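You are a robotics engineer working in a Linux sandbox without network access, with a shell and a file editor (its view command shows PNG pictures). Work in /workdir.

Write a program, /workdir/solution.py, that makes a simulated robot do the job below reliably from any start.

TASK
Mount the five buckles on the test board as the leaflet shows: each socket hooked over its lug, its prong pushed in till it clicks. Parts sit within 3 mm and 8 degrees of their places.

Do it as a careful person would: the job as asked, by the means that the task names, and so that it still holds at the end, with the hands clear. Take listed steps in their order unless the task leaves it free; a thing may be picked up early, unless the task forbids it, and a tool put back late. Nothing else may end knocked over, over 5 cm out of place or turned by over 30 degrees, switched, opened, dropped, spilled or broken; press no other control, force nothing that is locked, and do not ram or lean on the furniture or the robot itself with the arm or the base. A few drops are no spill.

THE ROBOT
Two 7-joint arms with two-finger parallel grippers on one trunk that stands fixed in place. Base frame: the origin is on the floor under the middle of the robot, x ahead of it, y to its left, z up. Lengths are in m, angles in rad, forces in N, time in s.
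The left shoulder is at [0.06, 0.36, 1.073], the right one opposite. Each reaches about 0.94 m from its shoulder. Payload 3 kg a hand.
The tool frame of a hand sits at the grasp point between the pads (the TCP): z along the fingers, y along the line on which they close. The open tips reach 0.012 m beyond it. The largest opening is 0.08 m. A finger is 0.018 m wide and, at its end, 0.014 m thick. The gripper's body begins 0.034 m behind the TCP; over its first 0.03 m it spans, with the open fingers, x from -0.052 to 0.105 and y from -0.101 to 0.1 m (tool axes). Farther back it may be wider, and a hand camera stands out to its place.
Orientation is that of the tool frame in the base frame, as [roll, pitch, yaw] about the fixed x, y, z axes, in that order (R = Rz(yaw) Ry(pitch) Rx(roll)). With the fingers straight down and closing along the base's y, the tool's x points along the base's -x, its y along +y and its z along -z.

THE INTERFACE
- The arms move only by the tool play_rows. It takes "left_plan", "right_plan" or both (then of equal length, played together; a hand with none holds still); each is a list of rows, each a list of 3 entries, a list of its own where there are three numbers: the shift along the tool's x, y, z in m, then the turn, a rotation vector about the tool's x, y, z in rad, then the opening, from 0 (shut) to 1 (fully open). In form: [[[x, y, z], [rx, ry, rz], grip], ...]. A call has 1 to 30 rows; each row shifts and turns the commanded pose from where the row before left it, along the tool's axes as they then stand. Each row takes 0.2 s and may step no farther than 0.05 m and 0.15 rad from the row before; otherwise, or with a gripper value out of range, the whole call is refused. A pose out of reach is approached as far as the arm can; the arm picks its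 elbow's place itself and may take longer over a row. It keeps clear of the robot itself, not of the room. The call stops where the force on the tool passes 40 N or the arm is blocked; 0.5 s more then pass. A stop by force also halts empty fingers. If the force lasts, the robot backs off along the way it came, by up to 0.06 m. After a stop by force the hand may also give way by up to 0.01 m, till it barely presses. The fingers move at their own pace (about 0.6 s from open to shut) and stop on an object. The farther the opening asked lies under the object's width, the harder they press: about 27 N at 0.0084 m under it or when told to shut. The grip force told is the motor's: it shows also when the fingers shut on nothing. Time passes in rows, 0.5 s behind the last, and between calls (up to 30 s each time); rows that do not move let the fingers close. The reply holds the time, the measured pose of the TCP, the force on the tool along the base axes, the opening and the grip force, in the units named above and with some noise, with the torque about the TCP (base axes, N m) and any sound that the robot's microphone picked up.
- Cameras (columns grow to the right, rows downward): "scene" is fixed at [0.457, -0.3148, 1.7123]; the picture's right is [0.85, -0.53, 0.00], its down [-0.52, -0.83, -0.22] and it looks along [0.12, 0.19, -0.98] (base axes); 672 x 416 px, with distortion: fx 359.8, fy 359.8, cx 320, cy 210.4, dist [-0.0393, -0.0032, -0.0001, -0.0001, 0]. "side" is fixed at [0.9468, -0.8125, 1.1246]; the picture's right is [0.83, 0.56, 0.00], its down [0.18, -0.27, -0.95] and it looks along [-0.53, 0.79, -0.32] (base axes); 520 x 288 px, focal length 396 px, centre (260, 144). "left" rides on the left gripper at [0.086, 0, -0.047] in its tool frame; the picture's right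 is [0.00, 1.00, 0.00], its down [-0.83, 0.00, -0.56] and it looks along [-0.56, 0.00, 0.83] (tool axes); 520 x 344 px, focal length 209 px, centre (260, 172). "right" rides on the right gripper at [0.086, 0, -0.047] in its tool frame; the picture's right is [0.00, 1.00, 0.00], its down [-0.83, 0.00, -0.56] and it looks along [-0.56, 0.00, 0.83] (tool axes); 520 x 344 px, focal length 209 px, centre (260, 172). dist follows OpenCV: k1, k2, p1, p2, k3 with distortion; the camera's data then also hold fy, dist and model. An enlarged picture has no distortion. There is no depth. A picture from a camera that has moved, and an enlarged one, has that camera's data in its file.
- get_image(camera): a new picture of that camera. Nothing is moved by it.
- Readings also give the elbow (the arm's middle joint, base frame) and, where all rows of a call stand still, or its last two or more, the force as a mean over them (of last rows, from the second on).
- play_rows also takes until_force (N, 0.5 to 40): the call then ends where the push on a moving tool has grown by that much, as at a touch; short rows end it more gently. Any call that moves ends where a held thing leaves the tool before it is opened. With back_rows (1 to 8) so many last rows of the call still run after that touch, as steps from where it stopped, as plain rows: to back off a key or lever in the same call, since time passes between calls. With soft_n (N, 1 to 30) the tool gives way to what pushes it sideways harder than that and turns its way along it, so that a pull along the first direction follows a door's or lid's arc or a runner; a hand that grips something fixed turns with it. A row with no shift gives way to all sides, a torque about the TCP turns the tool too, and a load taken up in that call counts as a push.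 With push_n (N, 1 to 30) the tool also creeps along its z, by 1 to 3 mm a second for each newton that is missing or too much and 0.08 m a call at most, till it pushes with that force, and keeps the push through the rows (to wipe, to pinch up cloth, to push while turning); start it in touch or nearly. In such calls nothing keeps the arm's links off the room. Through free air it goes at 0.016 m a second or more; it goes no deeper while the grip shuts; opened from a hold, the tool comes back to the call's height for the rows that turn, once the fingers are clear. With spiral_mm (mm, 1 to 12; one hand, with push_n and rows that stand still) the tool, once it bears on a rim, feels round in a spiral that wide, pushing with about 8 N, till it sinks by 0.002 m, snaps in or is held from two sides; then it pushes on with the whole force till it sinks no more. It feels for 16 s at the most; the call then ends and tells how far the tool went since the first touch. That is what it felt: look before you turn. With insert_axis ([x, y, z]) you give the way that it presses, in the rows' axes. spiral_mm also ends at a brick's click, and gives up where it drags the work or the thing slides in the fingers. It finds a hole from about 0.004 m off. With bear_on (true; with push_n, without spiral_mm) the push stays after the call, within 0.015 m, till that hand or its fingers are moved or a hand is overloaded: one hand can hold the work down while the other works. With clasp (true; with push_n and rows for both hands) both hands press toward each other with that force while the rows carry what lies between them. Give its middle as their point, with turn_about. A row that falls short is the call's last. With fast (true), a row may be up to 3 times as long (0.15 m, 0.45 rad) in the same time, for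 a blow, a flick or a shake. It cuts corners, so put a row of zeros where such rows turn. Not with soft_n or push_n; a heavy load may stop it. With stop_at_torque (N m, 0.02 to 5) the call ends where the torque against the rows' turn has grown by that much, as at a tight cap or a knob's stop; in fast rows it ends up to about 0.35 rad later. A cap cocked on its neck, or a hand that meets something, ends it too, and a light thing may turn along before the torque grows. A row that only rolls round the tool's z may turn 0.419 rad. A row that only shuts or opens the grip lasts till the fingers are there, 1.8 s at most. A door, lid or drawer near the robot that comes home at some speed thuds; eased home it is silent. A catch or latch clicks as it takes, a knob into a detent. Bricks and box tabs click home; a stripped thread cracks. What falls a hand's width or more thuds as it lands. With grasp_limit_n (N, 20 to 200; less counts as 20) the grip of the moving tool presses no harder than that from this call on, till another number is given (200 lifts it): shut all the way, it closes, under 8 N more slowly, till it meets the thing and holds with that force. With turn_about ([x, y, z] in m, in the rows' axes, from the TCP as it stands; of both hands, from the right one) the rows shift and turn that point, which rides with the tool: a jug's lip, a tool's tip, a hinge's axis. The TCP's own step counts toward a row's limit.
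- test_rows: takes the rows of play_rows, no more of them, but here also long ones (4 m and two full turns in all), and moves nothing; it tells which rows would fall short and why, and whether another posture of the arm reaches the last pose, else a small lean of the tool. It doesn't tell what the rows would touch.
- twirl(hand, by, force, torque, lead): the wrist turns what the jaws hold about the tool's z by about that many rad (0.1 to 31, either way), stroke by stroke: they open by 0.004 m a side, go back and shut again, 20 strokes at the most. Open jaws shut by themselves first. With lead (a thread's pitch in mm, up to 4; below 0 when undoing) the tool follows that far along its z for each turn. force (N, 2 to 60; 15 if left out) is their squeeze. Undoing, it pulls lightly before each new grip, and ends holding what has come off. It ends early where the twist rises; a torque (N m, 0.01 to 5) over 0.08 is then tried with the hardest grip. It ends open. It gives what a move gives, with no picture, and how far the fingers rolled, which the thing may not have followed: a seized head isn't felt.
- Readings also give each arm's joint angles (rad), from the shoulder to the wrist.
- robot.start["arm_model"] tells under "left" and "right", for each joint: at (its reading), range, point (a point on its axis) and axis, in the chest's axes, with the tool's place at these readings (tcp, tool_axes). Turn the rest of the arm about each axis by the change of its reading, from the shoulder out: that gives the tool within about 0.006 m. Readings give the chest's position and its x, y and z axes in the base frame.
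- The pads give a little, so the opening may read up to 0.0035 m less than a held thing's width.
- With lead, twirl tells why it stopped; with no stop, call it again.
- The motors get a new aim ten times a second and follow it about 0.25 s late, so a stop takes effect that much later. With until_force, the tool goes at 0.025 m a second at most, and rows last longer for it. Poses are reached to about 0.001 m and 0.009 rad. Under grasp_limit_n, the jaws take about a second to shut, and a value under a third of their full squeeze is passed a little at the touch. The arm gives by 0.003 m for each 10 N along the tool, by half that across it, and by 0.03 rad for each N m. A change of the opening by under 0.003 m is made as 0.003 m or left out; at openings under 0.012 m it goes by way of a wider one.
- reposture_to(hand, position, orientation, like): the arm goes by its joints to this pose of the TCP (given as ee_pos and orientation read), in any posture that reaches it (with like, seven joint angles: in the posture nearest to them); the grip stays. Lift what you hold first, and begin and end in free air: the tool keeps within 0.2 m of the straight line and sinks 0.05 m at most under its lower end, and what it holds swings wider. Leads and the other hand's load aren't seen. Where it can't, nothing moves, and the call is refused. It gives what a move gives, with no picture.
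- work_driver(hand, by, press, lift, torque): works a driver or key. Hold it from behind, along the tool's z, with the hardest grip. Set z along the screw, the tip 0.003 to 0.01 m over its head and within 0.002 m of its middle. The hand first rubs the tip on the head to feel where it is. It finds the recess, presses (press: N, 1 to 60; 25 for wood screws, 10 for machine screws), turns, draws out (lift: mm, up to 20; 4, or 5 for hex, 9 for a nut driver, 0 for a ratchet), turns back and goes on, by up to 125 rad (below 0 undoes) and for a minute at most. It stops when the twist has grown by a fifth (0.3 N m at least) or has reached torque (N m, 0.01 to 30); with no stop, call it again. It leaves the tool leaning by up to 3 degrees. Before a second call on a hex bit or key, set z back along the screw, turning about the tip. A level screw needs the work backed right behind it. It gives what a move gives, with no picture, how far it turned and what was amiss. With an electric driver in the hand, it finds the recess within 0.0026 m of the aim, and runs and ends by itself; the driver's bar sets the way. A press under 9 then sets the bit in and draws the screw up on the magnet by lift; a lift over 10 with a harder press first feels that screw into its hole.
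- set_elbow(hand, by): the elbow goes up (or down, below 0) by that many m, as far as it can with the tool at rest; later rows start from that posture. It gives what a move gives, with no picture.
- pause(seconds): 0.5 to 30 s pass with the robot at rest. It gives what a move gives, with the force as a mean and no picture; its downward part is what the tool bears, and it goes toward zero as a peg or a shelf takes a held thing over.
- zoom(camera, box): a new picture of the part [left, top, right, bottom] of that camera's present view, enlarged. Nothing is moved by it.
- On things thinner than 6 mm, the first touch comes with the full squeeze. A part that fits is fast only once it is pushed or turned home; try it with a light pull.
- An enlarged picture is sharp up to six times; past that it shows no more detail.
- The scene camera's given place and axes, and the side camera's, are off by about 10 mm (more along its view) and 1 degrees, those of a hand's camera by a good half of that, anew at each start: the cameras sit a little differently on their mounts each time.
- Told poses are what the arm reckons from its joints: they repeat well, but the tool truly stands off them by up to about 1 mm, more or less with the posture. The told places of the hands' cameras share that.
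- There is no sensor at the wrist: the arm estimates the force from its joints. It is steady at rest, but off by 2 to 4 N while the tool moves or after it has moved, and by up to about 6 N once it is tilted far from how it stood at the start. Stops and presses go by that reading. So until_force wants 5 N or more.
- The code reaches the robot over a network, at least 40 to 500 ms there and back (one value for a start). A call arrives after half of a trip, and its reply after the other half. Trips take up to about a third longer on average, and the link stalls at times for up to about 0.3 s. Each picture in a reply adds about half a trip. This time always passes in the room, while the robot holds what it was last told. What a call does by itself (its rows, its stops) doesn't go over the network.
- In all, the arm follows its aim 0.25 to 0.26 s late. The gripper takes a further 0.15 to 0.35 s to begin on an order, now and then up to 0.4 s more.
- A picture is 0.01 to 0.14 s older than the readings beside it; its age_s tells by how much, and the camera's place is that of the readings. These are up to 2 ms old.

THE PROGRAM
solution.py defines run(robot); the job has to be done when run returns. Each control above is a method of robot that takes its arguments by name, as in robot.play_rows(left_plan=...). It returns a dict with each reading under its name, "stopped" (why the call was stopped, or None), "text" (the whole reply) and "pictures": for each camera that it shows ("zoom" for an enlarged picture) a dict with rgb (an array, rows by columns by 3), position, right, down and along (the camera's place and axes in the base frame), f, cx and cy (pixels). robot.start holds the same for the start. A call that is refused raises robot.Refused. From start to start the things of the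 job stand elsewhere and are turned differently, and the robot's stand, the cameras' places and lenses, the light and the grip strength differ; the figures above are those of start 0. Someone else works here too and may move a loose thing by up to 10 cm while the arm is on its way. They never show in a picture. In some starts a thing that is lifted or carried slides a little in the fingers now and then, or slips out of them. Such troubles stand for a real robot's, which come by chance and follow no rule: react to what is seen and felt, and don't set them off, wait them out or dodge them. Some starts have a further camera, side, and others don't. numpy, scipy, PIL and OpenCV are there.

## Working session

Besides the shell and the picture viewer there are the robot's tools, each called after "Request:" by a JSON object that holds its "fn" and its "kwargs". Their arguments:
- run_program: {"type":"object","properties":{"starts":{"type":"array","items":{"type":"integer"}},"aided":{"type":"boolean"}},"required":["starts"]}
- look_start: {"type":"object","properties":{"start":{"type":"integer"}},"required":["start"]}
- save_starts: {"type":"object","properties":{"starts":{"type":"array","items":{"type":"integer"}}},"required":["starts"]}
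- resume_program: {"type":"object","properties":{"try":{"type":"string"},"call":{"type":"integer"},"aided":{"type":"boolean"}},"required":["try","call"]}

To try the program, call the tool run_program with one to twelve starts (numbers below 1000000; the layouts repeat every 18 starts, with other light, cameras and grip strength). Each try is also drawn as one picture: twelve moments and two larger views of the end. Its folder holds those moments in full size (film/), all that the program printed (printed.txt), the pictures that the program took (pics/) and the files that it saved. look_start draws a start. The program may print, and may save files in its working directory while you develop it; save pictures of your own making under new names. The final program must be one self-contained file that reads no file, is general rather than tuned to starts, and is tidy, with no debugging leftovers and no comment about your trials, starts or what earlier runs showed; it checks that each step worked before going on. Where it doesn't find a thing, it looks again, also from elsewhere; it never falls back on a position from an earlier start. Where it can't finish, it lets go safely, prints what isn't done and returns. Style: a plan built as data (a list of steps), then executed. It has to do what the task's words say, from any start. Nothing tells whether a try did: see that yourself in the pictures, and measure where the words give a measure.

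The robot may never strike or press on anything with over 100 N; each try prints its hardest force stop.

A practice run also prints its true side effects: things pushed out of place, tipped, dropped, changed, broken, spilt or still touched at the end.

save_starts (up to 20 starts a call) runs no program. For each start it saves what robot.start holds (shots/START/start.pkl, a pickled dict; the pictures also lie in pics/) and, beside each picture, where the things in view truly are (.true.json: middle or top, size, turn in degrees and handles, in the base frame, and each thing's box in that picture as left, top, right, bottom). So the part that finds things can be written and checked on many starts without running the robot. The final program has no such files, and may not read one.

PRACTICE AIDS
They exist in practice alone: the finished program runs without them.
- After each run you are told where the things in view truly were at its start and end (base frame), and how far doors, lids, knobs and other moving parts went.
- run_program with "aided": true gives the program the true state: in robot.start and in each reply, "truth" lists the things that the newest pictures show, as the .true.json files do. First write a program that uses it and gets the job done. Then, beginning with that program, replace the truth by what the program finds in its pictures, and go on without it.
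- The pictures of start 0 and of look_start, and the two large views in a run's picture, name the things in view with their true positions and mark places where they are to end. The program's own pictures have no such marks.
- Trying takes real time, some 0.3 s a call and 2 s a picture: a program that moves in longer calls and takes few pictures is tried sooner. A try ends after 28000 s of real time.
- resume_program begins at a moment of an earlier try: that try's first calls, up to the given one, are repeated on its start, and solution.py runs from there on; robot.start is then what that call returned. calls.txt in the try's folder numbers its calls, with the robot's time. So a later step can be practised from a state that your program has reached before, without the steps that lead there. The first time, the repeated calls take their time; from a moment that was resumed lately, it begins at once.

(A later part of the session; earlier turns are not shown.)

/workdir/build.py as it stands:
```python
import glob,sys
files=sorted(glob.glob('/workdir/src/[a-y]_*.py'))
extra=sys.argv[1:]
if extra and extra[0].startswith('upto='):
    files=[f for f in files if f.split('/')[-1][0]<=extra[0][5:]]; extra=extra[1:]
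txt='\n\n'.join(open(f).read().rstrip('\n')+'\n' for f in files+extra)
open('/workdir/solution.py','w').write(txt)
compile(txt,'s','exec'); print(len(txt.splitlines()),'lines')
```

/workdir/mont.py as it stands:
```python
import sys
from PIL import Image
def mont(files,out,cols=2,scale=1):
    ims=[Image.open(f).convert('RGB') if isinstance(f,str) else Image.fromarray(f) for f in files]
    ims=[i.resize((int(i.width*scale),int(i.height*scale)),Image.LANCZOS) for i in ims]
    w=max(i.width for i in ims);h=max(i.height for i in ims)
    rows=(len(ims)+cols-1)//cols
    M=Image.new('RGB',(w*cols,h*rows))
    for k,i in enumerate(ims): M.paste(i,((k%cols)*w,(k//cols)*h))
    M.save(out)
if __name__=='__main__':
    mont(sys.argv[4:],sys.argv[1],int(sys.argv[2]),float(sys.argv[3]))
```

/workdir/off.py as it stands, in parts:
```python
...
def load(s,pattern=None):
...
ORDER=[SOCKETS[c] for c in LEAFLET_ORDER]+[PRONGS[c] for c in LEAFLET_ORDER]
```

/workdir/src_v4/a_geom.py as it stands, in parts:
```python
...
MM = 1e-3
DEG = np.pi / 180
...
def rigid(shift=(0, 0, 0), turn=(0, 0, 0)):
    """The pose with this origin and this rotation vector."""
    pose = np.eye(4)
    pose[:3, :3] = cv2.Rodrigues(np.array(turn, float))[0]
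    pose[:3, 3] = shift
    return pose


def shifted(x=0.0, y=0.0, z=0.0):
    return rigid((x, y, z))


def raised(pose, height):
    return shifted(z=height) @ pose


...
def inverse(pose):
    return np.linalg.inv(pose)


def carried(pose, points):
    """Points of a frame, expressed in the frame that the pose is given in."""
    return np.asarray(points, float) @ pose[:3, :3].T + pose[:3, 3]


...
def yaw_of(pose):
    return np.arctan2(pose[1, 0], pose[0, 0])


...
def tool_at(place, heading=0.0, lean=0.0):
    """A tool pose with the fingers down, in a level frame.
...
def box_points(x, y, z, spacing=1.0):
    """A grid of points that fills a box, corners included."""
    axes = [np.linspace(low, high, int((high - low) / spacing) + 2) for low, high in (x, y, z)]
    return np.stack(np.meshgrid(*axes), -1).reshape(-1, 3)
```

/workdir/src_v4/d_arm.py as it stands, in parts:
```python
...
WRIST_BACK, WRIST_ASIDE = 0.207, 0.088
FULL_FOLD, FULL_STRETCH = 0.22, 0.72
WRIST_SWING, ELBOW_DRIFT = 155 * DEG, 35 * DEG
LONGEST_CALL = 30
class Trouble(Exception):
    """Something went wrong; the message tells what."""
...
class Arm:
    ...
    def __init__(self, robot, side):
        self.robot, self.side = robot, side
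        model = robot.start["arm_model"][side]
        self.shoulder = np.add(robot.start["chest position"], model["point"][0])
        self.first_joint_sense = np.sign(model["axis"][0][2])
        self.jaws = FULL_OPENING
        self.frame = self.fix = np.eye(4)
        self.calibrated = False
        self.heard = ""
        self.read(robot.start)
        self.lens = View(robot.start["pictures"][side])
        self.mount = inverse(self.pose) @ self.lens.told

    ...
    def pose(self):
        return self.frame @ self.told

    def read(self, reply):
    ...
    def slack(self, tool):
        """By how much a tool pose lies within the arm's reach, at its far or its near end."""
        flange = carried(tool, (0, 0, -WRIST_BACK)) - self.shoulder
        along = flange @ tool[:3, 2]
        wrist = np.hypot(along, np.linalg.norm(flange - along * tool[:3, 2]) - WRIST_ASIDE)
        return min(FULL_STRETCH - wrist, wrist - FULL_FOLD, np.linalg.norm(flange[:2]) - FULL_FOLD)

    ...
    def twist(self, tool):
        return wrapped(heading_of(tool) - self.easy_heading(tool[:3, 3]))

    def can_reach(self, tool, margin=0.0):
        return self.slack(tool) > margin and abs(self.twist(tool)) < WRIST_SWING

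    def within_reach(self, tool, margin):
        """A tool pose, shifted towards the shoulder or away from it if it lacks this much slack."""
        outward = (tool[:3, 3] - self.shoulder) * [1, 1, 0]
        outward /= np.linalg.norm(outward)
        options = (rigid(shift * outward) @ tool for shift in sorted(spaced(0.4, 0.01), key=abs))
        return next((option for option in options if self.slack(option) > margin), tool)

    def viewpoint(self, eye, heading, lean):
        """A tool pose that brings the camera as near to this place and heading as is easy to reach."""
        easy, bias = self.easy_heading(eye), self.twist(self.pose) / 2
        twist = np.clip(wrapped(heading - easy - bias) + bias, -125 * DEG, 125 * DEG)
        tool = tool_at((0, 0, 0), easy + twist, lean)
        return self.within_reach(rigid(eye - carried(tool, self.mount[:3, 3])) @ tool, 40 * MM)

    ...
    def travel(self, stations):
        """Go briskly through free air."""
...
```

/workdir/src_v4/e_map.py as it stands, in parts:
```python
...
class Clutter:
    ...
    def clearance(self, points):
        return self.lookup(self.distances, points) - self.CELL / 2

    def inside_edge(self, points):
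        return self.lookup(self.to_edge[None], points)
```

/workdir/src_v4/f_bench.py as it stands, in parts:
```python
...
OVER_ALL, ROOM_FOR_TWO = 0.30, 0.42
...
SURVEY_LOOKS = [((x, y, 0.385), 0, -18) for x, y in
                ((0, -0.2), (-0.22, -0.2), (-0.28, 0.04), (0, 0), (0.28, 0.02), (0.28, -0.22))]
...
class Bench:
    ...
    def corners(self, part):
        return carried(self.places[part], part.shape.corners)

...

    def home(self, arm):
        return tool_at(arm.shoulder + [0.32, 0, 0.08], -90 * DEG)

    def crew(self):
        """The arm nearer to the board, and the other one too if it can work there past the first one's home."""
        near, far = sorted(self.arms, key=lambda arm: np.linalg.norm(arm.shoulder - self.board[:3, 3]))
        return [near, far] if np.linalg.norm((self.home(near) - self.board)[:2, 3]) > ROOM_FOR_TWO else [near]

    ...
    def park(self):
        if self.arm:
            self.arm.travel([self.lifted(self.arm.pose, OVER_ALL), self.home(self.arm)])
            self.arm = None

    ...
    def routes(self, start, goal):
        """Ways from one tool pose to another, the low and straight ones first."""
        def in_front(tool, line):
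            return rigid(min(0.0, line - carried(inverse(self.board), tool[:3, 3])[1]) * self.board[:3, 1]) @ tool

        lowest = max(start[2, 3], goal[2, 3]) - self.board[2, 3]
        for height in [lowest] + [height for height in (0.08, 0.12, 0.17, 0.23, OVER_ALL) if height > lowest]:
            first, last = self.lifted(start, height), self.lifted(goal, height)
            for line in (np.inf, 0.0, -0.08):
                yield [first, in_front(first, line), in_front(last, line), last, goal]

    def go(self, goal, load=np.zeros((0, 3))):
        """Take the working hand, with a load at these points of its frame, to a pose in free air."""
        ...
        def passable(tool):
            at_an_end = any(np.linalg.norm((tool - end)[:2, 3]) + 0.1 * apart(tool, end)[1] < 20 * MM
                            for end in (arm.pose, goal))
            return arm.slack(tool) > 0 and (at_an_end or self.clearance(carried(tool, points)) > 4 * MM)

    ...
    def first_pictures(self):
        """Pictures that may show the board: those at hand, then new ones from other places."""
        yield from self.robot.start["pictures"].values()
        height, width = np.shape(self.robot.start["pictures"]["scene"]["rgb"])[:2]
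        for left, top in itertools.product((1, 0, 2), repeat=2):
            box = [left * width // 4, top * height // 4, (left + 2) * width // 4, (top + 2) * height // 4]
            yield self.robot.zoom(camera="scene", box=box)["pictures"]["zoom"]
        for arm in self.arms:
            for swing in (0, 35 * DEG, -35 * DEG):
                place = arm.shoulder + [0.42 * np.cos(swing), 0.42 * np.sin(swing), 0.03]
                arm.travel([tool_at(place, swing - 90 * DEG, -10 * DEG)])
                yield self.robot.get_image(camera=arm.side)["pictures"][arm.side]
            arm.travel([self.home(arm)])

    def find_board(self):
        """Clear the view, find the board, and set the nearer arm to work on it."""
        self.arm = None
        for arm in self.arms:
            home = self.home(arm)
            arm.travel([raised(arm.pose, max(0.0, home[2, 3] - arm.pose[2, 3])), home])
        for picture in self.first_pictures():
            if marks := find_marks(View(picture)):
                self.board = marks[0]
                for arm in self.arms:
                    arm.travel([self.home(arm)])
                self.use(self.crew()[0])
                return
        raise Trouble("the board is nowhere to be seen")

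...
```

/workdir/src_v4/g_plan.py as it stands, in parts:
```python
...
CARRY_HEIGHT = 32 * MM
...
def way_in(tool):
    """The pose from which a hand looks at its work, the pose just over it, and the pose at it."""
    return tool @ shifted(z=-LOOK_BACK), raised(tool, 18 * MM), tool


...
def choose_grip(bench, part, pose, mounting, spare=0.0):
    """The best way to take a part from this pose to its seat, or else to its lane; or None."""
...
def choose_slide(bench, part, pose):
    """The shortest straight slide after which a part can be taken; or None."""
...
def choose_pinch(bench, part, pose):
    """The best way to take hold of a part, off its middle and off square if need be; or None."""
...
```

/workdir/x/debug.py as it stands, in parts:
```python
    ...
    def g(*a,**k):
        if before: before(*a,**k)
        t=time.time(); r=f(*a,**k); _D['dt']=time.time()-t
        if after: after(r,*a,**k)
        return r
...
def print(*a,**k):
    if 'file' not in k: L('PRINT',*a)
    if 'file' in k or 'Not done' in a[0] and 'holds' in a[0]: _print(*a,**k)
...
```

```bash
cd /workdir && grep -v ' Q ' runs/037_start46/log.txt | awk '$1>55 && $1<130' | cut -c1-190; echo; grep ' Q ' runs/037_start46/log.txt | awk '$1>60 && $1<82' | cut -c1-200; echo ----; awk '$1>66 && $1<105' runs/037_start35/log.txt | cut -c1-190; echo ---; awk '$1>56 && $1<75' runs/037_start25/log.txt | cut -c1-190;  echo ---; awk '$1>462 && $1<520' runs/037_start46/log.txt | grep -v ' Q ' | cut -c1-190
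```

```text
  60.4 #42   anyhow blue prong [245.9, 80.8, -16.0, -0.0, -0.0, 7.2] 0.96 ov 17
  69.0 #48 survey missing []
  69.0 #48 STEP ('green socket', 'lay it where the jaws have room', 1)
  69.0 #48   GRIP green socket ('right', 'hold', [-3.8, 19.3, 18.1, -19.6, -19.6, 88.4], 'jaws 48', 'slack 15', False) 0.0s
  69.0 #48    route right [(281, -154, 314), (281, -154, 314), (-260, 128, 314), (-260, 128, 314)]
  76.2 #50 PRINT green socket, lay it where the jaws have room: row 1 steps farther than a row can; nothing moved
  78.6 #52 STEP ('green socket', 'lay it where the jaws have room', 2)
  78.6 #52 SURVEY
  86.2 #54       UNWIND [-0.482  0.518  1.187  1.738 -0.496  1.548  0.038] -> [ 0.323  0.246  0.204  1.763 -0.134  1.442 -0.229] moved 0.2
  87.4 #57   anyhow red socket [124.4, -136.9, -16.0, 0.0, -0.0, 169.8] 0.54 ov 18
  87.4 #57   anyhow red prong [122.6, -145.9, -16.0, -0.0, 0.0, -9.2] 0.95 ov 19
  87.4 #58   anyhow red socket [-249.6, -120.4, -16.0, 0.0, -0.0, 9.8] 0.78 ov 20
  87.4 #59   anyhow yellow socket [44.1, -187.1, -16.0, -0.0, 0.0, 16.9] 0.42 ov 21
  87.4 #59   anyhow yellow prong [40.5, -176.9, -16.0, 0.0, -0.0, 20.7] 0.95 ov 22
  87.4 #60   anyhow yellow socket [-144.8, -203.0, -16.0, -0.0, -0.0, 1.2] 0.92 ov 23
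  87.4 #61   anyhow green socket [192.0, -172.8, -16.0, 0.0, 0.0, 15.8] 0.48 ov 24
  87.4 #61   anyhow green prong [188.7, -161.9, -16.0, 0.0, -0.0, 16.4] 0.96 ov 25
  87.4 #62   anyhow blue socket [-43.3, -187.3, -16.0, 0.0, -0.0, 11.3] 0.84 ov 26
  87.4 #62   anyhow blue prong [-48.0, -163.4, -16.0, 0.0, 0.0, -167.8] 0.28 ov 27
  87.4 #63   anyhow black socket [-282.2, -12.5, -16.0, 0.0, 0.0, 90.2] 0.40 ov 28
  87.4 #63   anyhow black prong [-296.9, -8.4, -16.0, 0.0, -0.0, 89.6] 0.18 ov 29
  87.4 #64   anyhow black socket [261.9, -5.3, -16.0, -0.0, -0.0, 170.4] 0.44 ov 30
  87.4 #64   anyhow black prong [257.0, -34.5, -16.0, 0.0, -0.0, -9.4] 0.92 ov 31
  87.4 #65   anyhow black socket [-215.2, -50.8, -16.0, -0.0, -0.0, 1.7] 0.79 ov 32
 101.1 #69   anyhow green socket [-220.6, 136.1, -16.0, -0.0, 0.0, 40.5] 0.93 ov 33
 110.0 #76   anyhow blue prong [246.0, 80.6, -16.0, -0.0, -0.0, 7.2] 0.96 ov 34
 118.6 #82 survey missing []
 118.6 #82 STEP ('green socket', 'lay it where the jaws have room', 3)
 118.6 #82   GRIP green socket ('right', 'hold', [-3.8, 19.3, 18.1, -19.6, -19.6, 88.4], 'jaws 48', 'slack 16', False) 0.0s
 118.6 #82    route right [(281, -153, 313), (281, -153, 313), (-260, 128, 313), (-260, 128, 313)]
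 124.3 #84 PRINT green socket, lay it where the jaws have room: row 1 steps farther than a row can; nothing moved
 126.8 #86 STEP ('green socket', 'get it to lie flat', 0)
 126.8 #86 SURVEY

  64.1 #43       Q r [ 0.288  0.642  0.01   1.155 -0.154  1.623 -0.473] elbow [ 0.305 -0.287  1.277] aside -0.001 twist -14 slack 0.043 err 0.7 0.1
  67.8 #46       Q r [ 0.148  0.635 -0.037  1.175 -0.171  1.583 -0.648] elbow [ 0.311 -0.326  1.279] aside 0.003 twist -4 slack 0.045 err 1.1 0.1
  76.2 #50       Q r [ 0.445  1.011  1.065  1.019 -1.269  1.435 -1.684] elbow [ 0.29  -0.17   1.207] aside -0.087 twist 77 slack 0.035 err 246.6 2.5
----
  71.3 #50       Q l [ 0.096  0.079 -0.03   2.822 -0.024  0.675 -0.035] elbow [0.167 0.352 1.382] aside -0.001 twist 42 slack 0.062 err 1.8 0.4
  72.5 #52   lying green socket moved [-0.8, -1.1, 0.0, 0.0, -0.0, 0.0] at [-223.5, 21.8, -16.0, -0.0, -0.0, -6.4] 0.87 ov 16
  74.1 #53       Q l [ 0.101  0.234 -0.031  2.883 -0.037  0.461 -0.005] elbow [0.213 0.347 1.361] aside -0.001 twist 42 slack 0.043 err 0.9 0.4
  75.9 #54    lower left 0.2 off [0.5 0.7] F [-1.  -0.1 -0.1] False
  75.9 #55 gripforce 0.0 41.4
  77.6 #55    jaws 0.0 -> 37.7
  79.2 #56    route left [(-218, 42, 51), (-218, 42, 51), (-14, -31, 51), (-14, -31, 51)]
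  82.0 #57       Q l [0.14  0.457 0.033 2.232 0.072 0.881 0.103] elbow [0.271 0.328 1.32 ] aside 0.003 twist 56 slack 0.239 err 1.2 0.3
  83.2 #59   held green socket [0.3, 0.6, -0.5, -0.0, -0.2, -0.1] 0.92 ov 17
  84.5 #60       Q l [0.138 0.459 0.031 2.232 0.077 0.878 0.106] elbow [0.272 0.328 1.32 ] aside 0.002 twist 56 slack 0.239 err 1.1 0.4
  86.5 #61    STOP stopped in row 8 (left hand): the held thing left the tool; the commanded pose is now the measured one
  86.5 #61    lower left 3.1 off [0.2 0.2] F [-0.1  0.8  0.3] True
  88.1 #62    jaws 35.7 -> 36.1
  90.8 #64       Q l [0.136 0.424 0.026 2.122 0.063 1.033 0.117] elbow [0.263 0.33  1.327] aside 0.002 twist 55 slack 0.231 err 0.3 0.0
  90.8 #65   lying green socket moved [-0.4, 0.9, 0.0, 0.0, -0.0, -0.0] at [-18.9, -49.8, 0.0, 0.0, -0.0, -0.0] 0.78 ov 18
  90.8 #65 STEP ('green socket', 'hook it over its lug', 0)
  90.8 #65   GRIP green socket ('left', 'hold', [0.0, 28.7, 15.5, 0.0, 0.0, 0.0], 'jaws 42', 'slack 153', False) 0.0s
  90.8 #65    route left [(18, -32, 96), (18, -32, 96), (-19, -21, 96), (-19, -21, 96)]
  95.2 #66       Q l [ 0.405  0.213 -0.208  2.581  0.138  0.353  1.634] elbow [0.201 0.318 1.365] aside -0.017 twist 145 slack 0.137 err 0.3 0.3
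  96.4 #68   lying green socket moved [-0.6, 0.3, -0.0, -0.0, 0.0, -0.0] at [-19.5, -49.5, -0.0, -0.0, -0.0, -0.1] 0.92 ov 19
  98.0 #69       Q l [ 0.358  0.393 -0.136  2.546  0.236  0.213  1.571] elbow [0.248 0.302 1.334] aside -0.025 twist 145 slack 0.147 err 0.7 0.4
  99.9 #70    lower left 0.1 off [ 0.2 -0.4] F [ 0.3 -0.9 -1.8] False
 101.5 #71    jaws 0.0 -> 32.7
 102.9 #72    route left [(-20, -21, 47), (-20, -21, 47), (-18, 49, 47), (-18, 49, 47)]
 104.8 #73       Q l [ 0.227  0.34  -0.166  2.574  0.239  0.236  1.403] elbow [0.24  0.332 1.344] aside -0.025 twist 135 slack 0.138 err 0.6 0.1
---
  58.8 #46       Q r [-0.072  0.478  0.19   1.436 -0.278  1.487 -0.618] elbow [ 0.278 -0.36   1.316] aside -0.017 twist -1 slack 0.084 err 1.0 0.3
  59.9 #48 survey missing []
  59.9 #48 STEP ('green socket', 'hook it over its lug', 0)
  59.9 #48   GRIP green socket ('right', 'hold', [0.0, 28.7, 15.5, 0.0, 0.0, 0.0], 'jaws 42', 'slack 99', False) 0.0s
  59.9 #48    route right [(280, -153, 313), (280, -153, 313), (-240, 75, 313), (-240, 75, 313)]
  66.8 #49       Q r [ 0.557  0.845  0.396  1.571 -0.417  0.808  0.119] elbow [ 0.287 -0.181  1.226] aside -0.064 twist -38 slack 0.110 err 1.7 0.2
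  67.8 #51   lying green socket moved [-0.8, 0.4, -0.0, -0.0, 0.0, 0.1] at [-234.7, 46.9, -16.0, -0.0, -0.0, 12.9] 0.86 ov 17
  69.3 #52       Q r [ 0.586  0.953  0.358  1.529 -0.443  0.74   0.133] elbow [ 0.296 -0.169  1.193] aside -0.063 twist -38 slack 0.102 err 0.3 0.2
  71.1 #53    lower left 9.8 off [0.2 0.9] F [-0.4 -0.4 -0.4] True
  71.1 #53 PRINT green socket, hook it over its lug: something is in the way of the fingers at the green socket
  74.6 #55 STEP ('green socket', 'hook it over its lug', 1)
  74.6 #55 SURVEY
---
 462.7 #293    HEARD snap
 462.7 #293    press [-18.4, 9.2, 15.7] [ -0.8 -23.7   5. ]
 464.1 #294    press [-19.2, 8.9, 16.5] [ 1.3 -5.6 -1.4]
 465.1 #295    press [-19.2, 8.5, 18.1] [ 1.3 -1.5 -0.6]
 467.0 #296    jaws 41.4 -> 41.6
 468.6 #297    route right [(-19, 10, 94), (-19, 10, 94), (-18, 13, 94), (-18, 13, 94)]
 470.6 #299   lying buckle moved [-0.2, -0.2, 0.0, 0.0, 0.0, -0.2] at [-18.7, 21.2, 0.0, 0.0, 0.0, -0.2] 0.94 ov 88
 470.6 #299 STEP ('yellow prong', 'lay it before its socket', 0)
 470.6 #299   GRIP yellow prong ('right', 'hold', [0.0, -13.0, 15.5, 0.0, 0.0, 0.0], 'jaws 37', 'slack 235', False) 0.0s
 470.6 #299    route right [(-19, 13, 95), (-19, 13, 95), (45, -189, 95), (45, -189, 95)]
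 475.2 #302   lying yellow prong moved [-0.0, -0.5, -0.0, -0.0, -0.0, -0.1] at [40.2, -177.5, -16.0, -0.0, -0.0, 20.6] 0.97 ov 89
 479.2 #304    lower left -0.4 off [-0.3 -0.7] F [ 2.  -0.2  1.3] False
 480.9 #305    jaws 0.0 -> 0.0
 480.9 #305 PRINT yellow prong, lay it before its socket: the jaws missed the yellow prong
 485.1 #307 STEP ('yellow prong', 'lay it before its socket', 1)
 485.1 #307 SURVEY
 490.0 #311   anyhow red prong [122.6, -145.7, -16.0, -0.0, 0.0, -9.3] 0.96 ov 90
 490.0 #312   anyhow yellow prong [50.4, -121.2, -16.0, -0.0, 0.0, 5.7] 0.96 ov 91
 490.0 #313   anyhow black prong [-305.9, -13.2, -16.0, -0.0, 0.0, -174.3] 0.12 ov 92
 490.0 #314   anyhow black prong [256.9, -34.3, -16.0, 0.0, -0.0, -9.5] 0.92 ov 93
 505.4 #324   anyhow blue prong [245.9, 80.6, -16.0, -0.0, -0.0, 7.2] 0.97 ov 94
 513.9 #330 survey missing []
 513.9 #330 STEP ('yellow prong', 'lay it before its socket', 2)
 513.9 #330   GRIP yellow prong ('right', 'hold', [0.0, -13.0, 15.5, 0.0, 0.0, 0.0], 'jaws 37', 'slack 214', False) 0.0s
 513.9 #330    route right [(280, -154, 314), (280, -154, 314), (52, -134, 314), (52, -134, 314)]
```

```bash
cd /workdir && sed -n 47,54p runs/037_start46/calls.txt | cut -c1-400; sed -n 82,86p runs/037_start46/calls.txt | cut -c1-400; awk '$1>100 && $1<215' runs/037_start46/log.txt | grep -v anyhow | cut -c1-200; ls runs/037_start46 | grep -v -e ov_ -e fit
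```

```text
47 69.0 s pause
48 69.3 s get_image
49 76.2 s play_rows
50 77.7 s pause
51 78.6 s play_rows
52 83.7 s play_rows
53 86.2 s reposture_to
54 87.4 s pause
82 124.3 s play_rows
83 125.8 s pause
84 126.8 s play_rows
85 131.7 s play_rows
86 133.0 s pause
 104.3 #70       Q r [ 0.674  0.641  0.361  1.192 -0.148  1.649  0.23 ] elbow [ 0.238 -0.181  1.28 ] aside -0.032 twist -53 slack 0.048 err 0.7 0.2
 108.8 #73       Q r [ 0.408  0.627  0.257  1.196 -0.194  1.646 -0.127] elbow [ 0.281 -0.242  1.282] aside -0.022 twist -32 slack 0.048 err 0.9 0.2
 113.7 #77       Q r [ 0.19   0.658  0.161  1.134 -0.236  1.644 -0.436] elbow [ 0.311 -0.298  1.273] aside -0.013 twist -14 slack 0.041 err 1.2 0.3
 117.3 #80       Q r [ 0.049  0.637  0.112  1.173 -0.248  1.59  -0.613] elbow [ 0.313 -0.338  1.278] aside -0.009 twist -4 slack 0.045 err 1.1 0.3
 118.6 #82 survey missing []
 118.6 #82 STEP ('green socket', 'lay it where the jaws have room', 3)
 118.6 #82   GRIP green socket ('right', 'hold', [-3.8, 19.3, 18.1, -19.6, -19.6, 88.4], 'jaws 48', 'slack 16', False) 0.0s
 118.6 #82    route right [(281, -153, 313), (281, -153, 313), (-260, 128, 313), (-260, 128, 313)]
 124.3 #84       Q r [ 0.625  0.796  0.56   1.108 -0.841  1.243 -1.728] elbow [ 0.257 -0.164  1.244] aside -0.055 twist 76 slack 0.042 err 243.0 4.3
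 124.3 #84 PRINT green socket, lay it where the jaws have room: row 1 steps farther than a row can; nothing moved
 126.8 #86 STEP ('green socket', 'get it to lie flat', 0)
 126.8 #86 SURVEY
 131.7 #87       Q r [ 0.169  0.257  0.375  1.766 -0.166  1.442 -0.194] elbow [ 0.207 -0.304  1.359] aside -0.023 twist -27 slack 0.147 err 1.6 0.3
 145.1 #99       Q r [ 0.38   0.202  0.531  1.852 -0.066  1.431  0.15 ] elbow [ 0.168 -0.272  1.368] aside -0.026 twist -50 slack 0.165 err 0.7 0.5
 149.6 #103       Q r [ 0.588  0.668  0.496  1.185 -0.218  1.665  0.271] elbow [ 0.249 -0.187  1.276] aside -0.044 twist -53 slack 0.047 err 1.0 0.4
 154.2 #106       Q r [ 0.326  0.648  0.387  1.185 -0.269  1.665 -0.096] elbow [ 0.288 -0.25   1.279] aside -0.033 twist -32 slack 0.047 err 1.0 0.4
 159.2 #110       Q r [ 0.073  0.66   0.339  1.161 -0.326  1.639 -0.386] elbow [ 0.313 -0.314  1.275] aside -0.028 twist -14 slack 0.044 err 1.0 0.4
 162.8 #113       Q r [-0.056  0.654  0.281  1.161 -0.342  1.618 -0.565] elbow [ 0.316 -0.352  1.275] aside -0.024 twist -4 slack 0.044 err 0.6 0.4
 164.1 #115 survey missing []
 164.1 #115 STEP ('green socket', 'get it to lie flat', 1)
 168.5 #116       Q r [-0.234 -0.787  0.18   2.545  0.131  1.375 -0.131] elbow [-0.099 -0.307  1.354] aside 0.053 twist -45 slack 0.099 err 0.7 0.2
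 173.6 #117       Q l [ 0.37   0.536  0.251  1.703 -0.164  0.922  0.565] elbow [0.267 0.258 1.304] aside 0.030 twist 72 slack 0.133 err 1.4 0.2
 177.8 #120       Q l [0.368 0.759 0.236 1.457 0.194 1.068 1.129] elbow [0.31  0.243 1.247] aside 0.025 twist 120 slack 0.087 err 0.7 0.2
 181.8 #123       Q l [ 0.33   0.88   0.291  1.206 -0.038  1.478  0.452] elbow [0.33  0.242 1.214] aside 0.032 twist 71 slack 0.049 err 0.3 0.3
 186.2 #126       Q l [ 0.344  0.784  0.335  1.395 -0.401  1.344 -0.295] elbow [0.313 0.241 1.242] aside 0.043 twist 14 slack 0.078 err 0.2 0.3
 190.8 #129       Q l [ 0.478  0.367  0.157  2.15  -0.438  0.431  0.881] elbow [0.222 0.261 1.339] aside 0.026 twist 75 slack 0.243 err 0.2 0.2
 192.0 #131 cal support 0.92
 192.0 #131 cal left [650.9, -7.1, 735.5, 0.0, 0.0, -45.0] fix [0.8, -1.6, 1.9, -0.3, -0.1, 0.3] frame [0.6, 0.7, -0.9, 0.0, 0.0, 0.0]
 192.0 #131    route left [(-75, -68, 157), (-75, -68, 157), (-233, 151, 157), (-233, 151, 157)]
 196.7 #132       Q l [ 0.037  0.55   0.122  2.217 -0.164  0.384  0.295] elbow [0.294 0.341 1.3  ] aside 0.023 twist 55 slack 0.244 err 0.6 0.1
 200.9 #134    lower left -0.8 off [-0.7  0.2] F [-0.7 -1.2 -1.3] False
 200.9 #135 gripforce 0.0 28.9
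 202.7 #135    jaws 0.0 -> 37.8
 204.6 #136    route left [(-234, 151, 50), (-234, 151, 50), (-18, -31, 50), (-18, -31, 50)]
 208.0 #137       Q l [ 0.333  0.798  0.291  1.695 -0.33   0.693  0.01 ] elbow [0.318 0.246 1.237] aside 0.051 twist 34 slack 0.132 err 1.2 0.3
 213.2 #139    lower left -0.4 off [-0.3 -0.6] F [-0.5  0.4 -1.4] False
calls.txt
film
film.png
log.txt
map1.pkl
map2.pkl
map3.pkl
map4.pkl
map5.pkl
pics
printed.txt
solution.py
```

```bash
cd /workdir && ls shots | head -30 | tr '\n' ' '; cat > t18.py <<'E'
import pickle,glob,re,sys,numpy as np
from scipy.spatial.transform import Rotation as R
s=pickle.load(open('shots/10/start.pkl','rb')); chest=np.array(s['chest position'])
def fk(side,q):
    m=s['arm_model'][side]; P=np.array(m['point'],float); A=np.array(m['axis'],float); t=np.array(m['tcp'],float); X=np.array(m['tool_axes'],float)
    for i in range(7):
        r=R.from_rotvec(A[i]*(q[i]-m['at'][i])); p=P[i].copy()
        P[i+1:]=r.apply(P[i+1:]-p)+p if i<6 else P[i+1:]; A[i+1:]=r.apply(A[i+1:]) if i<6 else A[i+1:]
        t=r.apply(t-p)+p; X=r.apply(X)
    return t+chest,X,P+chest
rows=[]
for f in glob.glob('runs/03[0-7]*/log.txt')+glob.glob('runs/02*/log.txt'):
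    for l in open(f):
        m=re.search(r'^\s*([\d.]+) .* Q (\w) \[(.*?)\].*err ([\d.]+) ([\d.]+)',l)
        if not m: continue
        side={'l':'left','r':'right'}[m[2]]; q=np.array(m[3].split(),float); t,X,P=fk(side,q)
        home=np.array([.38,.36 if side=='right' else -.36,1.153]); w=t-.207*X[2]; g=w-home; g[2]=min(g[2],0)
        rows.append((np.linalg.norm(g),f[5:-8],float(m[1]),float(m[4]),t.round(2),w.round(2)))
rows.sort(key=lambda r:r[0]); seen=set()
for r in rows:
    k=(r[1],round(r[0],2))
    if k in seen: continue
    seen.add(k); print('%.3f'%r[0],*r[1:])
    if len(seen)>24: break
E
python3 t18.py
```

```text
0 1 10 11 12 13 14 15 16 17 2 3 4 5 6 7 8 9 0.132 037_start46 76.2 246.6 [0.56 0.26 1.05] [0.48 0.27 1.24]
0.139 037_start46 124.3 243.0 [0.56 0.25 1.05] [0.48 0.26 1.24]
0.172 035_start15 1236.6 1.1 [0.44 0.18 1.05] [0.49 0.23 1.25]
0.172 032_start0 45.8 0.7 [0.44 0.18 1.05] [0.49 0.23 1.24]
0.172 035_start16 4370.9 1.5 [0.44 0.18 1.05] [0.49 0.23 1.24]
0.173 034_start15 593.8 0.9 [0.44 0.18 1.05] [0.49 0.23 1.25]
0.173 034_start16 410.9 1.3 [0.44 0.18 1.05] [0.49 0.23 1.24]
0.173 036_start16 544.4 1.0 [0.45 0.18 1.05] [0.49 0.23 1.25]
0.175 034_start15 224.3 0.8 [0.45 0.18 1.05] [0.49 0.23 1.25]
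0.175 035_start16 2955.5 0.7 [0.45 0.18 1.05] [0.49 0.22 1.25]
0.175 035_start15 817.4 0.4 [0.45 0.18 1.05] [0.49 0.22 1.25]
0.175 036_start16 1457.7 0.8 [0.45 0.18 1.05] [0.49 0.23 1.25]
0.175 037_start18 56.5 1.3 [0.45 0.18 1.05] [0.49 0.23 1.25]
0.176 031_start26 52.3 0.8 [0.45 0.18 1.05] [0.49 0.22 1.24]
0.176 034_start16 225.0 0.5 [0.45 0.18 1.05] [0.49 0.22 1.25]
0.180 033_start11 1126.6 1.8 [0.45 0.18 1.05] [0.5  0.22 1.25]
0.182 031_start25 48.7 0.9 [0.45 0.17 1.05] [0.5  0.22 1.25]
0.183 037_start25 48.3 1.6 [0.45 0.17 1.05] [0.5  0.22 1.25]
0.184 037_start21 59.5 1.1 [0.45 0.17 1.05] [0.5  0.22 1.25]
0.186 031_start28 51.6 0.8 [0.46 0.18 1.05] [0.51 0.22 1.25]
0.188 031_start22 216.6 0.6 [0.46 0.17 1.05] [0.5  0.22 1.25]
0.189 037_start46 499.7 1.4 [0.46 0.17 1.05] [0.5  0.22 1.25]
0.219 032_start12 48.5 1.6 [0.48 0.15 1.05] [0.53 0.2  1.25]
0.220 033_start12 1205.1 1.6 [0.48 0.15 1.05] [0.53 0.2  1.24]
0.223 031_start26 74.7 0.8 [0.46 0.17 0.81] [0.4  0.19 1.01]
```

```bash
cd /workdir && awk '$1>74 && $1<135' runs/037_start25/log.txt | grep -e 'green socket' -e lower -e jaws | cut -c1-190; python3 - <<'E'
import re
p='/workdir/src/d_arm.py'; s=open(p).read()
s=s.replace("""WRIST_SWING, ELBOW_DRIFT""","""HANDS_APART = 0.165
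WRIST_SWING, ELBOW_DRIFT""")
s=s.replace("""        self.first_joint_sense =""","""        self.home = tool_at(self.shoulder + [0.32, 0, 0.08], -90 * DEG)
        self.first_joint_sense =""")
s=s.replace("""    def can_reach(self, tool, margin=0.0):
        return self.slack(tool) > margin and abs(self.twist(tool)) < WRIST_SWING
""","""    def has_room(self, tool, margin=0.0):
        \"\"\"Whether a tool pose has this much slack and keeps clear of the other arm at its home.\"\"\"
        gap = carried(tool, (0, 0, -WRIST_BACK)) - self.home[:3, 3] * [1, -1, 1]
        return self.slack(tool) > margin and np.linalg.norm([*gap[:2], min(gap[2], 0)]) > HANDS_APART

    def can_reach(self, tool, margin=0.0):
        return self.has_room(tool, margin) and abs(self.twist(tool)) < WRIST_SWING
""")
s=s.replace("""away from it if it lacks this much slack.""","""away from it if it lacks room.""")
s=s.replace("""if self.slack(option) > margin), tool)""","""if self.has_room(option, margin)), tool)""")
open(p,'w').write(s)
p='/workdir/src/f_bench.py'; s=open(p).read()
s=s.replace("""    def home(self, arm):
        return tool_at(arm.shoulder + [0.32, 0, 0.08], -90 * DEG)

""","")
s=s.replace("self.home(near)","near.home").replace("self.home(self.arm)","self.arm.home")
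s=s.replace("""            home = self.home(arm)
            arm.travel([raised(arm.pose, max(0.0, home[2, 3] - arm.pose[2, 3])), home])""","""            arm.travel([raised(arm.pose, max(0.0, arm.home[2, 3] - arm.pose[2, 3])), arm.home])""")
s=s.replace("self.home(arm)","arm.home")
s=s.replace("""        \"\"\"Ways from one tool pose to another, the low and straight ones first.\"\"\"""","""        \"\"\"Ways from one tool pose to another: low and straight ones, then higher ones, then sloping ones.\"\"\"""")
s=s.replace("""        for height in [lowest] + [height for height in (0.08, 0.12, 0.17, 0.23, OVER_ALL) if height > lowest]:
""","""        heights = (lowest, 0.08, 0.12, 0.17, 0.23, OVER_ALL)
        for height in sorted(heights, key=lambda height: (height < lowest, abs(height - lowest))):
""")
s=s.replace("return arm.slack(tool) > 0 and (at_an_end","return arm.has_room(tool) and (at_an_end")
open(p,'w').write(s)
E
grep -n "home" src/*.py; cat t14.py off.py
```

```text
  74.6 #55 STEP ('green socket', 'hook it over its lug', 1)
  80.4 #63   anyhow green socket [211.1, -179.4, -16.0, -0.0, -0.0, 80.9] 0.25 ov 24
  80.4 #64   anyhow green socket [-202.1, 44.9, -16.0, 0.0, -0.0, 16.7] 0.83 ov 26
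  90.5 #72   anyhow green socket [-202.4, 44.8, -16.0, -0.0, -0.0, 16.6] 0.84 ov 33
 104.9 #84 STEP ('green socket', 'hook it over its lug', 2)
 104.9 #84   GRIP green socket ('right', 'hold', [0.0, 28.7, 15.5, 0.0, 0.0, 0.0], 'jaws 42', 'slack 103', False) 0.0s
 112.8 #87   lying green socket moved [-0.6, 0.3, -0.0, -0.0, -0.0, 0.0] at [-203.1, 45.0, -16.0, -0.0, -0.0, 16.6] 0.83 ov 34
 116.1 #89    lower left 0.4 off [-0.7 -0.9] F [0.2 0.1 0.3] False
 117.7 #90    jaws 0.0 -> 32.6
 123.1 #94   held green socket [-0.6, 0.3, -0.3, -0.4, -0.1, 0.1] 0.89 ov 35
 131.6 #98    lower left 0.8 off [-0.  -0.1] F [-0.5  2.5  3.5] False
 133.2 #99    jaws 41.6 -> 41.8
src/d_arm.py:50:        self.home = tool_at(self.shoulder + [0.32, 0, 0.08], -90 * DEG)
src/d_arm.py:94:        """Whether a tool pose has this much slack and keeps clear of the other arm at its home."""
src/d_arm.py:95:        gap = carried(tool, (0, 0, -WRIST_BACK)) - self.home[:3, 3] * [1, -1, 1]
src/f_bench.py:73:        """The arm nearer to the board, and the other one too if it can work there past the first one's home."""
src/f_bench.py:75:        return [near, far] if np.linalg.norm((near.home - self.board)[:2, 3]) > ROOM_FOR_TWO else [near]
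src/f_bench.py:83:            self.arm.travel([self.lifted(self.arm.pose, OVER_ALL), self.arm.home])
src/f_bench.py:145:            arm.travel([arm.home])
src/f_bench.py:151:            arm.travel([raised(arm.pose, max(0.0, arm.home[2, 3] - arm.pose[2, 3])), arm.home])
src/f_bench.py:156:                    arm.travel([arm.home])
src/h_steps.py:169:def press_home(arm, ahead):
src/h_steps.py:208:    press_home(arm, ahead)
from off import *
import sys
def desc(a): 
    h=a.hold; return a.arm.side[0]+'%d/%d'%(round(heading_of(h)/DEG),round(np.arcsin((level((0,0,0),-heading_of(h))@h)[1,2])/DEG))
def sim(b):
    out=[]
    for part in ORDER:
        o=''
        if part not in b.places: out.append('[missing]'); continue
        if part.kind=='prong' or not is_handy(b,part):
            a=choose_grip(b,part,b.places[part],False)
            if not a:
                a=choose_slide(b,part,b.places[part])
                if not a: out.append('[FAIL %s]'%part.name); continue
                o+='[SLIDE %s %s %.0f]'%(part.name,desc(a),apart(a.goal,b.places[part])[0]*1e3); b.places[part]=a.goal; b.arm=a.arm
                a=choose_grip(b,part,a.goal,False)
            o+=desc(a)+'>'; b.arm=a.arm; b.places[part]=b.board@part.lane
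        a=choose_grip(b,part,b.places[part],True)
        o+=desc(a) if a else 'FAIL'; b.arm=a.arm if a else b.arm
        b.places[part]=b.board@part.seat; out.append(o.replace('r0/0','r').replace('l0/0','l'))
    return ' '.join(out)
if __name__=='__main__':
  for f in sorted(sum((glob.glob(f'runs/{a}*/map1.pkl') for a in sys.argv[1:]),[])):
    s=int(f.split('start')[1].split('/')[0]); print(s,s%18,sim(load(s,f)))
from dev import *
def load(s,pattern=None):
    f=sorted(glob.glob(pattern or f'/workdir/runs/01[167]_start{s}/map1.pkl'))[-1]
    d=pickle.load(open(f,'rb'))
    class R: start=pickle.load(open(f'/workdir/shots/{s%18}/start.pkl','rb'))
    b=Bench(R); b.board=d['board']
    V=[view_of(dict(v,rgb=v['rgb'].astype(np.float32))) for v in d['views']]
    b.clutter=Clutter(b.board,V,d['kit']); b.kit=d['kit']
    b.places={p:d['places'][p.name] for p in PARTS if p.name in d['places']}
    b.arm=min(b.arms,key=lambda a:np.linalg.norm(a.shoulder-b.board[:3,3]))
    return b
ORDER=[SOCKETS[c] for c in LEAFLET_ORDER]+[PRONGS[c] for c in LEAFLET_ORDER]
```

```bash
cd /workdir && cat dev.py | head -20; python3 build.py >/dev/null; cat > t19.py <<'E'
from off import *
import sys,time
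rng=np.random.default_rng(int(sys.argv[1]))
def fake(b):
    for a in b.arms:
        a.told=a.home
        a.travel=(lambda a:lambda st:setattr(a,'told',st[-1]))(a)
def one(b,part):
    pose=b.places[part]; tag=''
    for m in range(4):
        b.mishaps[part]=m
        b.arm=b.crew()[0]; l=SURVEY_LOOKS[-1]; b.arm.told=b.arm.viewpoint(carried(b.board,l[0]),yaw_of(b.board),l[2]*DEG)
        b.places[part]=pose
        try:
            if m==2:
                a=choose_pinch(b,part,pose); tag+='P'
                if not a: raise Trouble('nopinch')
                to(b,a); b.go(raised(pose@a.hold,CARRY_HEIGHT)); return tag
            a=choose_grip(b,part,pose,True) if part.kind=='socket' else None
            goal=b.board@(part.seat if a else part.lane)
            a=a or choose_grip(b,part,pose,False)
            if not a:
                a=choose_slide(b,part,pose); tag+='S'
                if not a: raise Trouble('noslide')
                to(b,a); b.go(way_in(pose@a.hold)[0]); b.places[part]=a.goal; b.arm.told=way_in(a.goal@a.hold)[0]
                a=choose_grip(b,part,a.goal,False)
            to(b,a); p=b.places[part]; b.go(way_in(p@a.hold)[0])
            g=raised(goal@a.hold,CARRY_HEIGHT); t=p@a.hold; b.arm.told=raised(t,g[2,3]-t[2,3]); b.arm.jaws=0.0; del b.places[part]
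            b.go(g,carried(inverse(a.hold),part.shape.corners)); return tag
        except Trouble as e: tag+='(%s)'%str(e)[:18]
    return tag+'FAIL'
def to(b,a):
    if a.arm is not b.arm:
        b.arm=a.arm; a.arm.told=a.arm.viewpoint(carried(b.board,(0,-.2,.18)),yaw_of(b.board),15*DEG)
    a.arm.jaws=a.jaws
maps={}
for f in sorted(glob.glob('runs/0[123]*/map1.pkl')): maps[int(f.split('start')[1].split('/')[0])%18]=f
tot=Counter()
for s,f in sorted(maps.items()):
    if len(sys.argv)>3 and str(s) not in sys.argv[3:]: continue
    b=load(s,f); fake(b); first=dict(b.places); res=Counter(); t0=time.time()
    for i,part in enumerate(ORDER):
        if part not in first: continue
        n=0
        for k in range(60):
            if n>=int(sys.argv[2]): break
            b.places={p:(b.board@p.seat if j<i else first[p]) for j,p in enumerate(ORDER) if p in first}
            b.latched={p.colour for p in ORDER[:i] if p.kind=='prong'}
            r,a=rng.uniform(.03,.1)*(n>0),rng.uniform(0,7)
            pose=shifted(r*np.cos(a),r*np.sin(a))@first[part]@rigid(turn=(0,0,rng.uniform(-25,25)*DEG*(n>0)))
            lo,hi=part.shape.corners.min(0),part.shape.corners.max(0)
            body=carried(pose,box_points((lo[0],hi[0]),(lo[1],hi[1]),(5*MM,5*MM),4*MM))
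            if n and (b.clearance(body,[part])<4*MM or b.clutter.inside_edge(body)<10*MM): continue
            n+=1; b.places[part]=pose; tag=one(b,part); res[tag]+=1; tot[tag]+=1
            if 'FAIL' in tag or 'clear' in tag: print('   ',s,part.name,tag,(carried(inverse(b.board),pose[:3,3])*1e3).round(),round((yaw_of(pose)-yaw_of(b.board))/DEG),pose[:2,3].round(3),flush=True)
    print(s,dict(res),'%.0fs'%(time.time()-t0),flush=True)
print(tot)
E
timeout 570 python3 t19.py 1 6
```

```text
import glob,pickle,time,sys,json
exec(''.join(open(f).read() for f in sorted(glob.glob('/workdir/src/[a-y]_*.py'))))
from mont import mont
np.set_printoptions(precision=3,suppress=True,linewidth=200)
def overlay(view,items,zoom=2,gamma=.75):
    im=cv2.resize((255*(view.rgb.clip(0,255)/255)**gamma).astype(np.uint8),None,fx=zoom,fy=zoom,interpolation=cv2.INTER_CUBIC)
    for k,(shape,pose) in enumerate(items):
        q=view.project(carried(pose,shape.points)); ok=view.shows(q)&shape.visible_from(carried(inverse(pose),view.camera[:3,3]))
        for p in q[ok]: cv2.circle(im,tuple(np.round((p+.5)*zoom-.5).astype(int)),1,[(0,255,255),(255,0,255),(255,255,255)][k%3],-1)
    return im
def show(T): return np.r_[T[:3,3]*1e3,turn_of(T)/DEG].round(2)
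def truth(s):
    T={}
    for f in glob.glob(f'/workdir/shots/{s%18}/pics/*.true.json'):
        for t in json.load(open(f))['things']: T[(t['name'],tuple(t['centre']))]=t
    return list(T.values())
def view_of(d):
    v=View.__new__(View); v.__dict__.update(d); return v
def truth_parts(T,z):
    out={}
0 {'': 57, 'S': 3} 1s
    1 green socket S(noslide)S(noslide)P(nopinch)S(noslide)FAIL [-213.  166.  -16.] -33 [0.617 0.262]
    1 green prong S(noslide)S(noslide)P(nopinch)S(noslide)FAIL [ 304. -106.  -16.] 30 [ 0.79  -0.297]
    1 blue prong S(noslide)S(noslide)P(nopinch)S(noslide)FAIL [301. 117. -16.] -3 [ 0.946 -0.137]
    1 blue prong S(noslide)S(noslide)P(nopinch)S(noslide)FAIL [336.  61. -16.] 19 [ 0.931 -0.201]
1 {'': 54, 'S(noslide)S(noslide)P(nopinch)S(noslide)FAIL': 4, 'S': 2} 4s
    2 black prong S(noslide)S(noslide)P(nopinch)S(noslide)FAIL [305. -12. -16.] -8 [ 0.786 -0.373]
    2 blue prong S(noslide)S(noslide)P(nopinch)S(noslide)FAIL [302.  -6. -16.] 26 [ 0.788 -0.367]
    2 blue prong S(noslide)S(noslide)P(nopinch)S(noslide)FAIL [289. 150. -16.] 43 [ 0.889 -0.248]
2 {'': 57, 'S(noslide)S(noslide)P(nopinch)S(noslide)FAIL': 3} 7s
    3 green prong S(noslide)S(noslide)P(nopinch)S(noslide)FAIL [298. -65. -16.] 32 [ 0.778 -0.301]
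    3 blue prong S(noslide)S(noslide)P(nopinch)S(noslide)FAIL [271. 149. -16.] -44 [ 0.911 -0.131]
    3 blue prong S(noslide)S(noslide)P(nopinch)S(noslide)FAIL [230. 145. -16.] -26 [ 0.88  -0.104]
    3 blue prong S(noslide)S(noslide)P(nopinch)S(noslide)FAIL [295. 138. -16.] -4 [ 0.921 -0.155]
    3 blue prong S(noslide)S(noslide)P(nopinch)S(noslide)FAIL [220. 170. -16.] -8 [ 0.89 -0.08]
3 {'': 52, 'S': 3, 'S(noslide)S(noslide)P(nopinch)S(noslide)FAIL': 5} 4s
    4 green prong S(noslide)S(noslide)P(nopinch)S(noslide)FAIL [ 308. -105.  -16.] 21 [ 0.796 -0.299]
    4 blue prong S(noslide)S(noslide)P(nopinch)S(noslide)FAIL [229. 153. -16.] -5 [ 0.922 -0.061]
    4 blue prong S(noslide)S(noslide)P(nopinch)S(noslide)FAIL [309.  66. -16.] 0 [ 0.917 -0.178]
    4 blue prong S(noslide)S(noslide)P(nopinch)S(noslide)FAIL [214. 143. -16.] -6 [ 0.903 -0.057]
4 {'': 51, 'S': 5, 'S(noslide)S(noslide)P(nopinch)S(noslide)FAIL': 4} 4s
    5 blue prong S(noslide)S(noslide)P(nopinch)S(noslide)FAIL [286. 151. -16.] 17 [ 0.888 -0.174]
    5 blue prong S(noslide)S(noslide)P(nopinch)S(noslide)FAIL [331.  89. -16.] 7 [ 0.876 -0.25 ]
5 {'': 52, 'S': 6, 'S(noslide)S(noslide)P(nopinch)S(noslide)FAIL': 2} 4s
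6 {'': 59, 'S': 1} 1s
    7 black prong S(noslide)S(noslide)P(nopinch)S(noslide)FAIL [312. -45. -16.] 15 [ 0.803 -0.296]
    7 blue prong S(noslide)S(noslide)P(nopinch)S(noslide)FAIL [309.  90. -16.] 36 [ 0.897 -0.199]
    7 blue prong S(noslide)S(noslide)P(nopinch)S(noslide)FAIL [297. 125. -16.] 37 [ 0.913 -0.166]
7 {'': 51, 'S': 5, 'S(noslide)S(noslide)P(nopinch)S(noslide)FAIL': 3} 3s
8 {'': 55, 'S': 5} 2s
    9 black prong S(noslide)S(noslide)P(nopinch)S(noslide)FAIL [302.  31. -16.] 3 [ 0.957 -0.198]
    9 black prong S(noslide)S(noslide)P(nopinch)S(noslide)FAIL [297.  34. -16.] -13 [ 0.956 -0.193]
    9 black prong S(noslide)S(noslide)P(nopinch)S(noslide)FAIL [312.  20. -16.] 5 [ 0.956 -0.213]
    9 black prong S(noslide)S(noslide)P(nopinch)S(noslide)FAIL [284.  65. -16.] -11 [ 0.968 -0.161]
    9 blue prong S(noslide)S(noslide)P(nopinch)S(noslide)FAIL [231.  51. -16.] -10 [ 0.921 -0.134]
    9 blue prong S(noslide)S(noslide)P(nopinch)S(noslide)FAIL [247.  58. -16.] 19 [ 0.937 -0.141]
    9 blue prong S(noslide)S(noslide)P(nopinch)S(noslide)FAIL [228.  47. -16.] 11 [ 0.916 -0.135]
9 {'': 47, 'S': 6, 'S(noslide)S(noslide)P(nopinch)S(noslide)FAIL': 7} 5s
    10 green socket S(noslide)S(noslide)P(nopinch)S(noslide)FAIL [-188.  173.  -16.] 29 [0.641 0.248]
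    10 black prong S(noslide)S(noslide)P(nopinch)S(noslide)FAIL [304.  21. -16.] -30 [ 0.88  -0.207]
    10 blue prong S(noslide)S(noslide)P(nopinch)S(noslide)FAIL [303.  35. -16.] 9 [ 0.89  -0.197]
10 {'': 51, 'S(noslide)S(noslide)P(nopinch)S(noslide)FAIL': 3, 'S': 6} 5s
    11 blue prong S(noslide)S(noslide)P(nopinch)S(noslide)FAIL [303.   4. -16.] -18 [ 0.832 -0.254]
11 {'': 57, 'S': 2, 'S(noslide)S(noslide)P(nopinch)S(noslide)FAIL': 1} 3s
12 {'': 60} 1s
    13 blue prong S(noslide)S(noslide)P(nopinch)S(noslide)FAIL [342.  89. -16.] 30 [ 0.956 -0.258]
    13 blue prong S(noslide)S(noslide)P(nopinch)S(noslide)FAIL [299. 130. -16.] 18 [ 0.954 -0.198]
13 {'': 56, 'S(noslide)S(noslide)P(nopinch)S(noslide)FAIL': 2} 1s
    14 black prong S(noslide)S(noslide)P(nopinch)S(noslide)FAIL [295.  54. -16.] -4 [ 0.898 -0.318]
    14 blue prong S(noslide)S(noslide)P(nopinch)S(noslide)FAIL [318.  98. -16.] 16 [ 0.946 -0.303]
14 {'': 58, 'S(noslide)S(noslide)P(nopinch)S(noslide)FAIL': 2} 4s
15 {'': 60} 1s
    16 blue prong S(noslide)S(noslide)P(nopinch)S(noslide)FAIL [235. 201. -16.] -36 [ 0.888 -0.102]
16 {'': 56, 'S': 2, 'S(noslide)S(noslide)P': 1, 'S(noslide)S(noslide)P(nopinch)S(noslide)FAIL': 1} 2s
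    17 green socket S(noslide)S(noslide)P(nopinch)S(noslide)FAIL [-230.  119.  -16.] -27 [0.286 0.425]
    17 black prong S(noslide)S(noslide)P(nopinch)S(noslide)FAIL [308. -28. -16.] 1 [0.823 0.275]
17 {'': 54, 'S(noslide)S(noslide)P(nopinch)S(noslide)FAIL': 2, 'S': 4} 3s
Counter({'': 987, 'S': 50, 'S(noslide)S(noslide)P(nopinch)S(noslide)FAIL': 39, 'S(noslide)S(noslide)P': 1})
```

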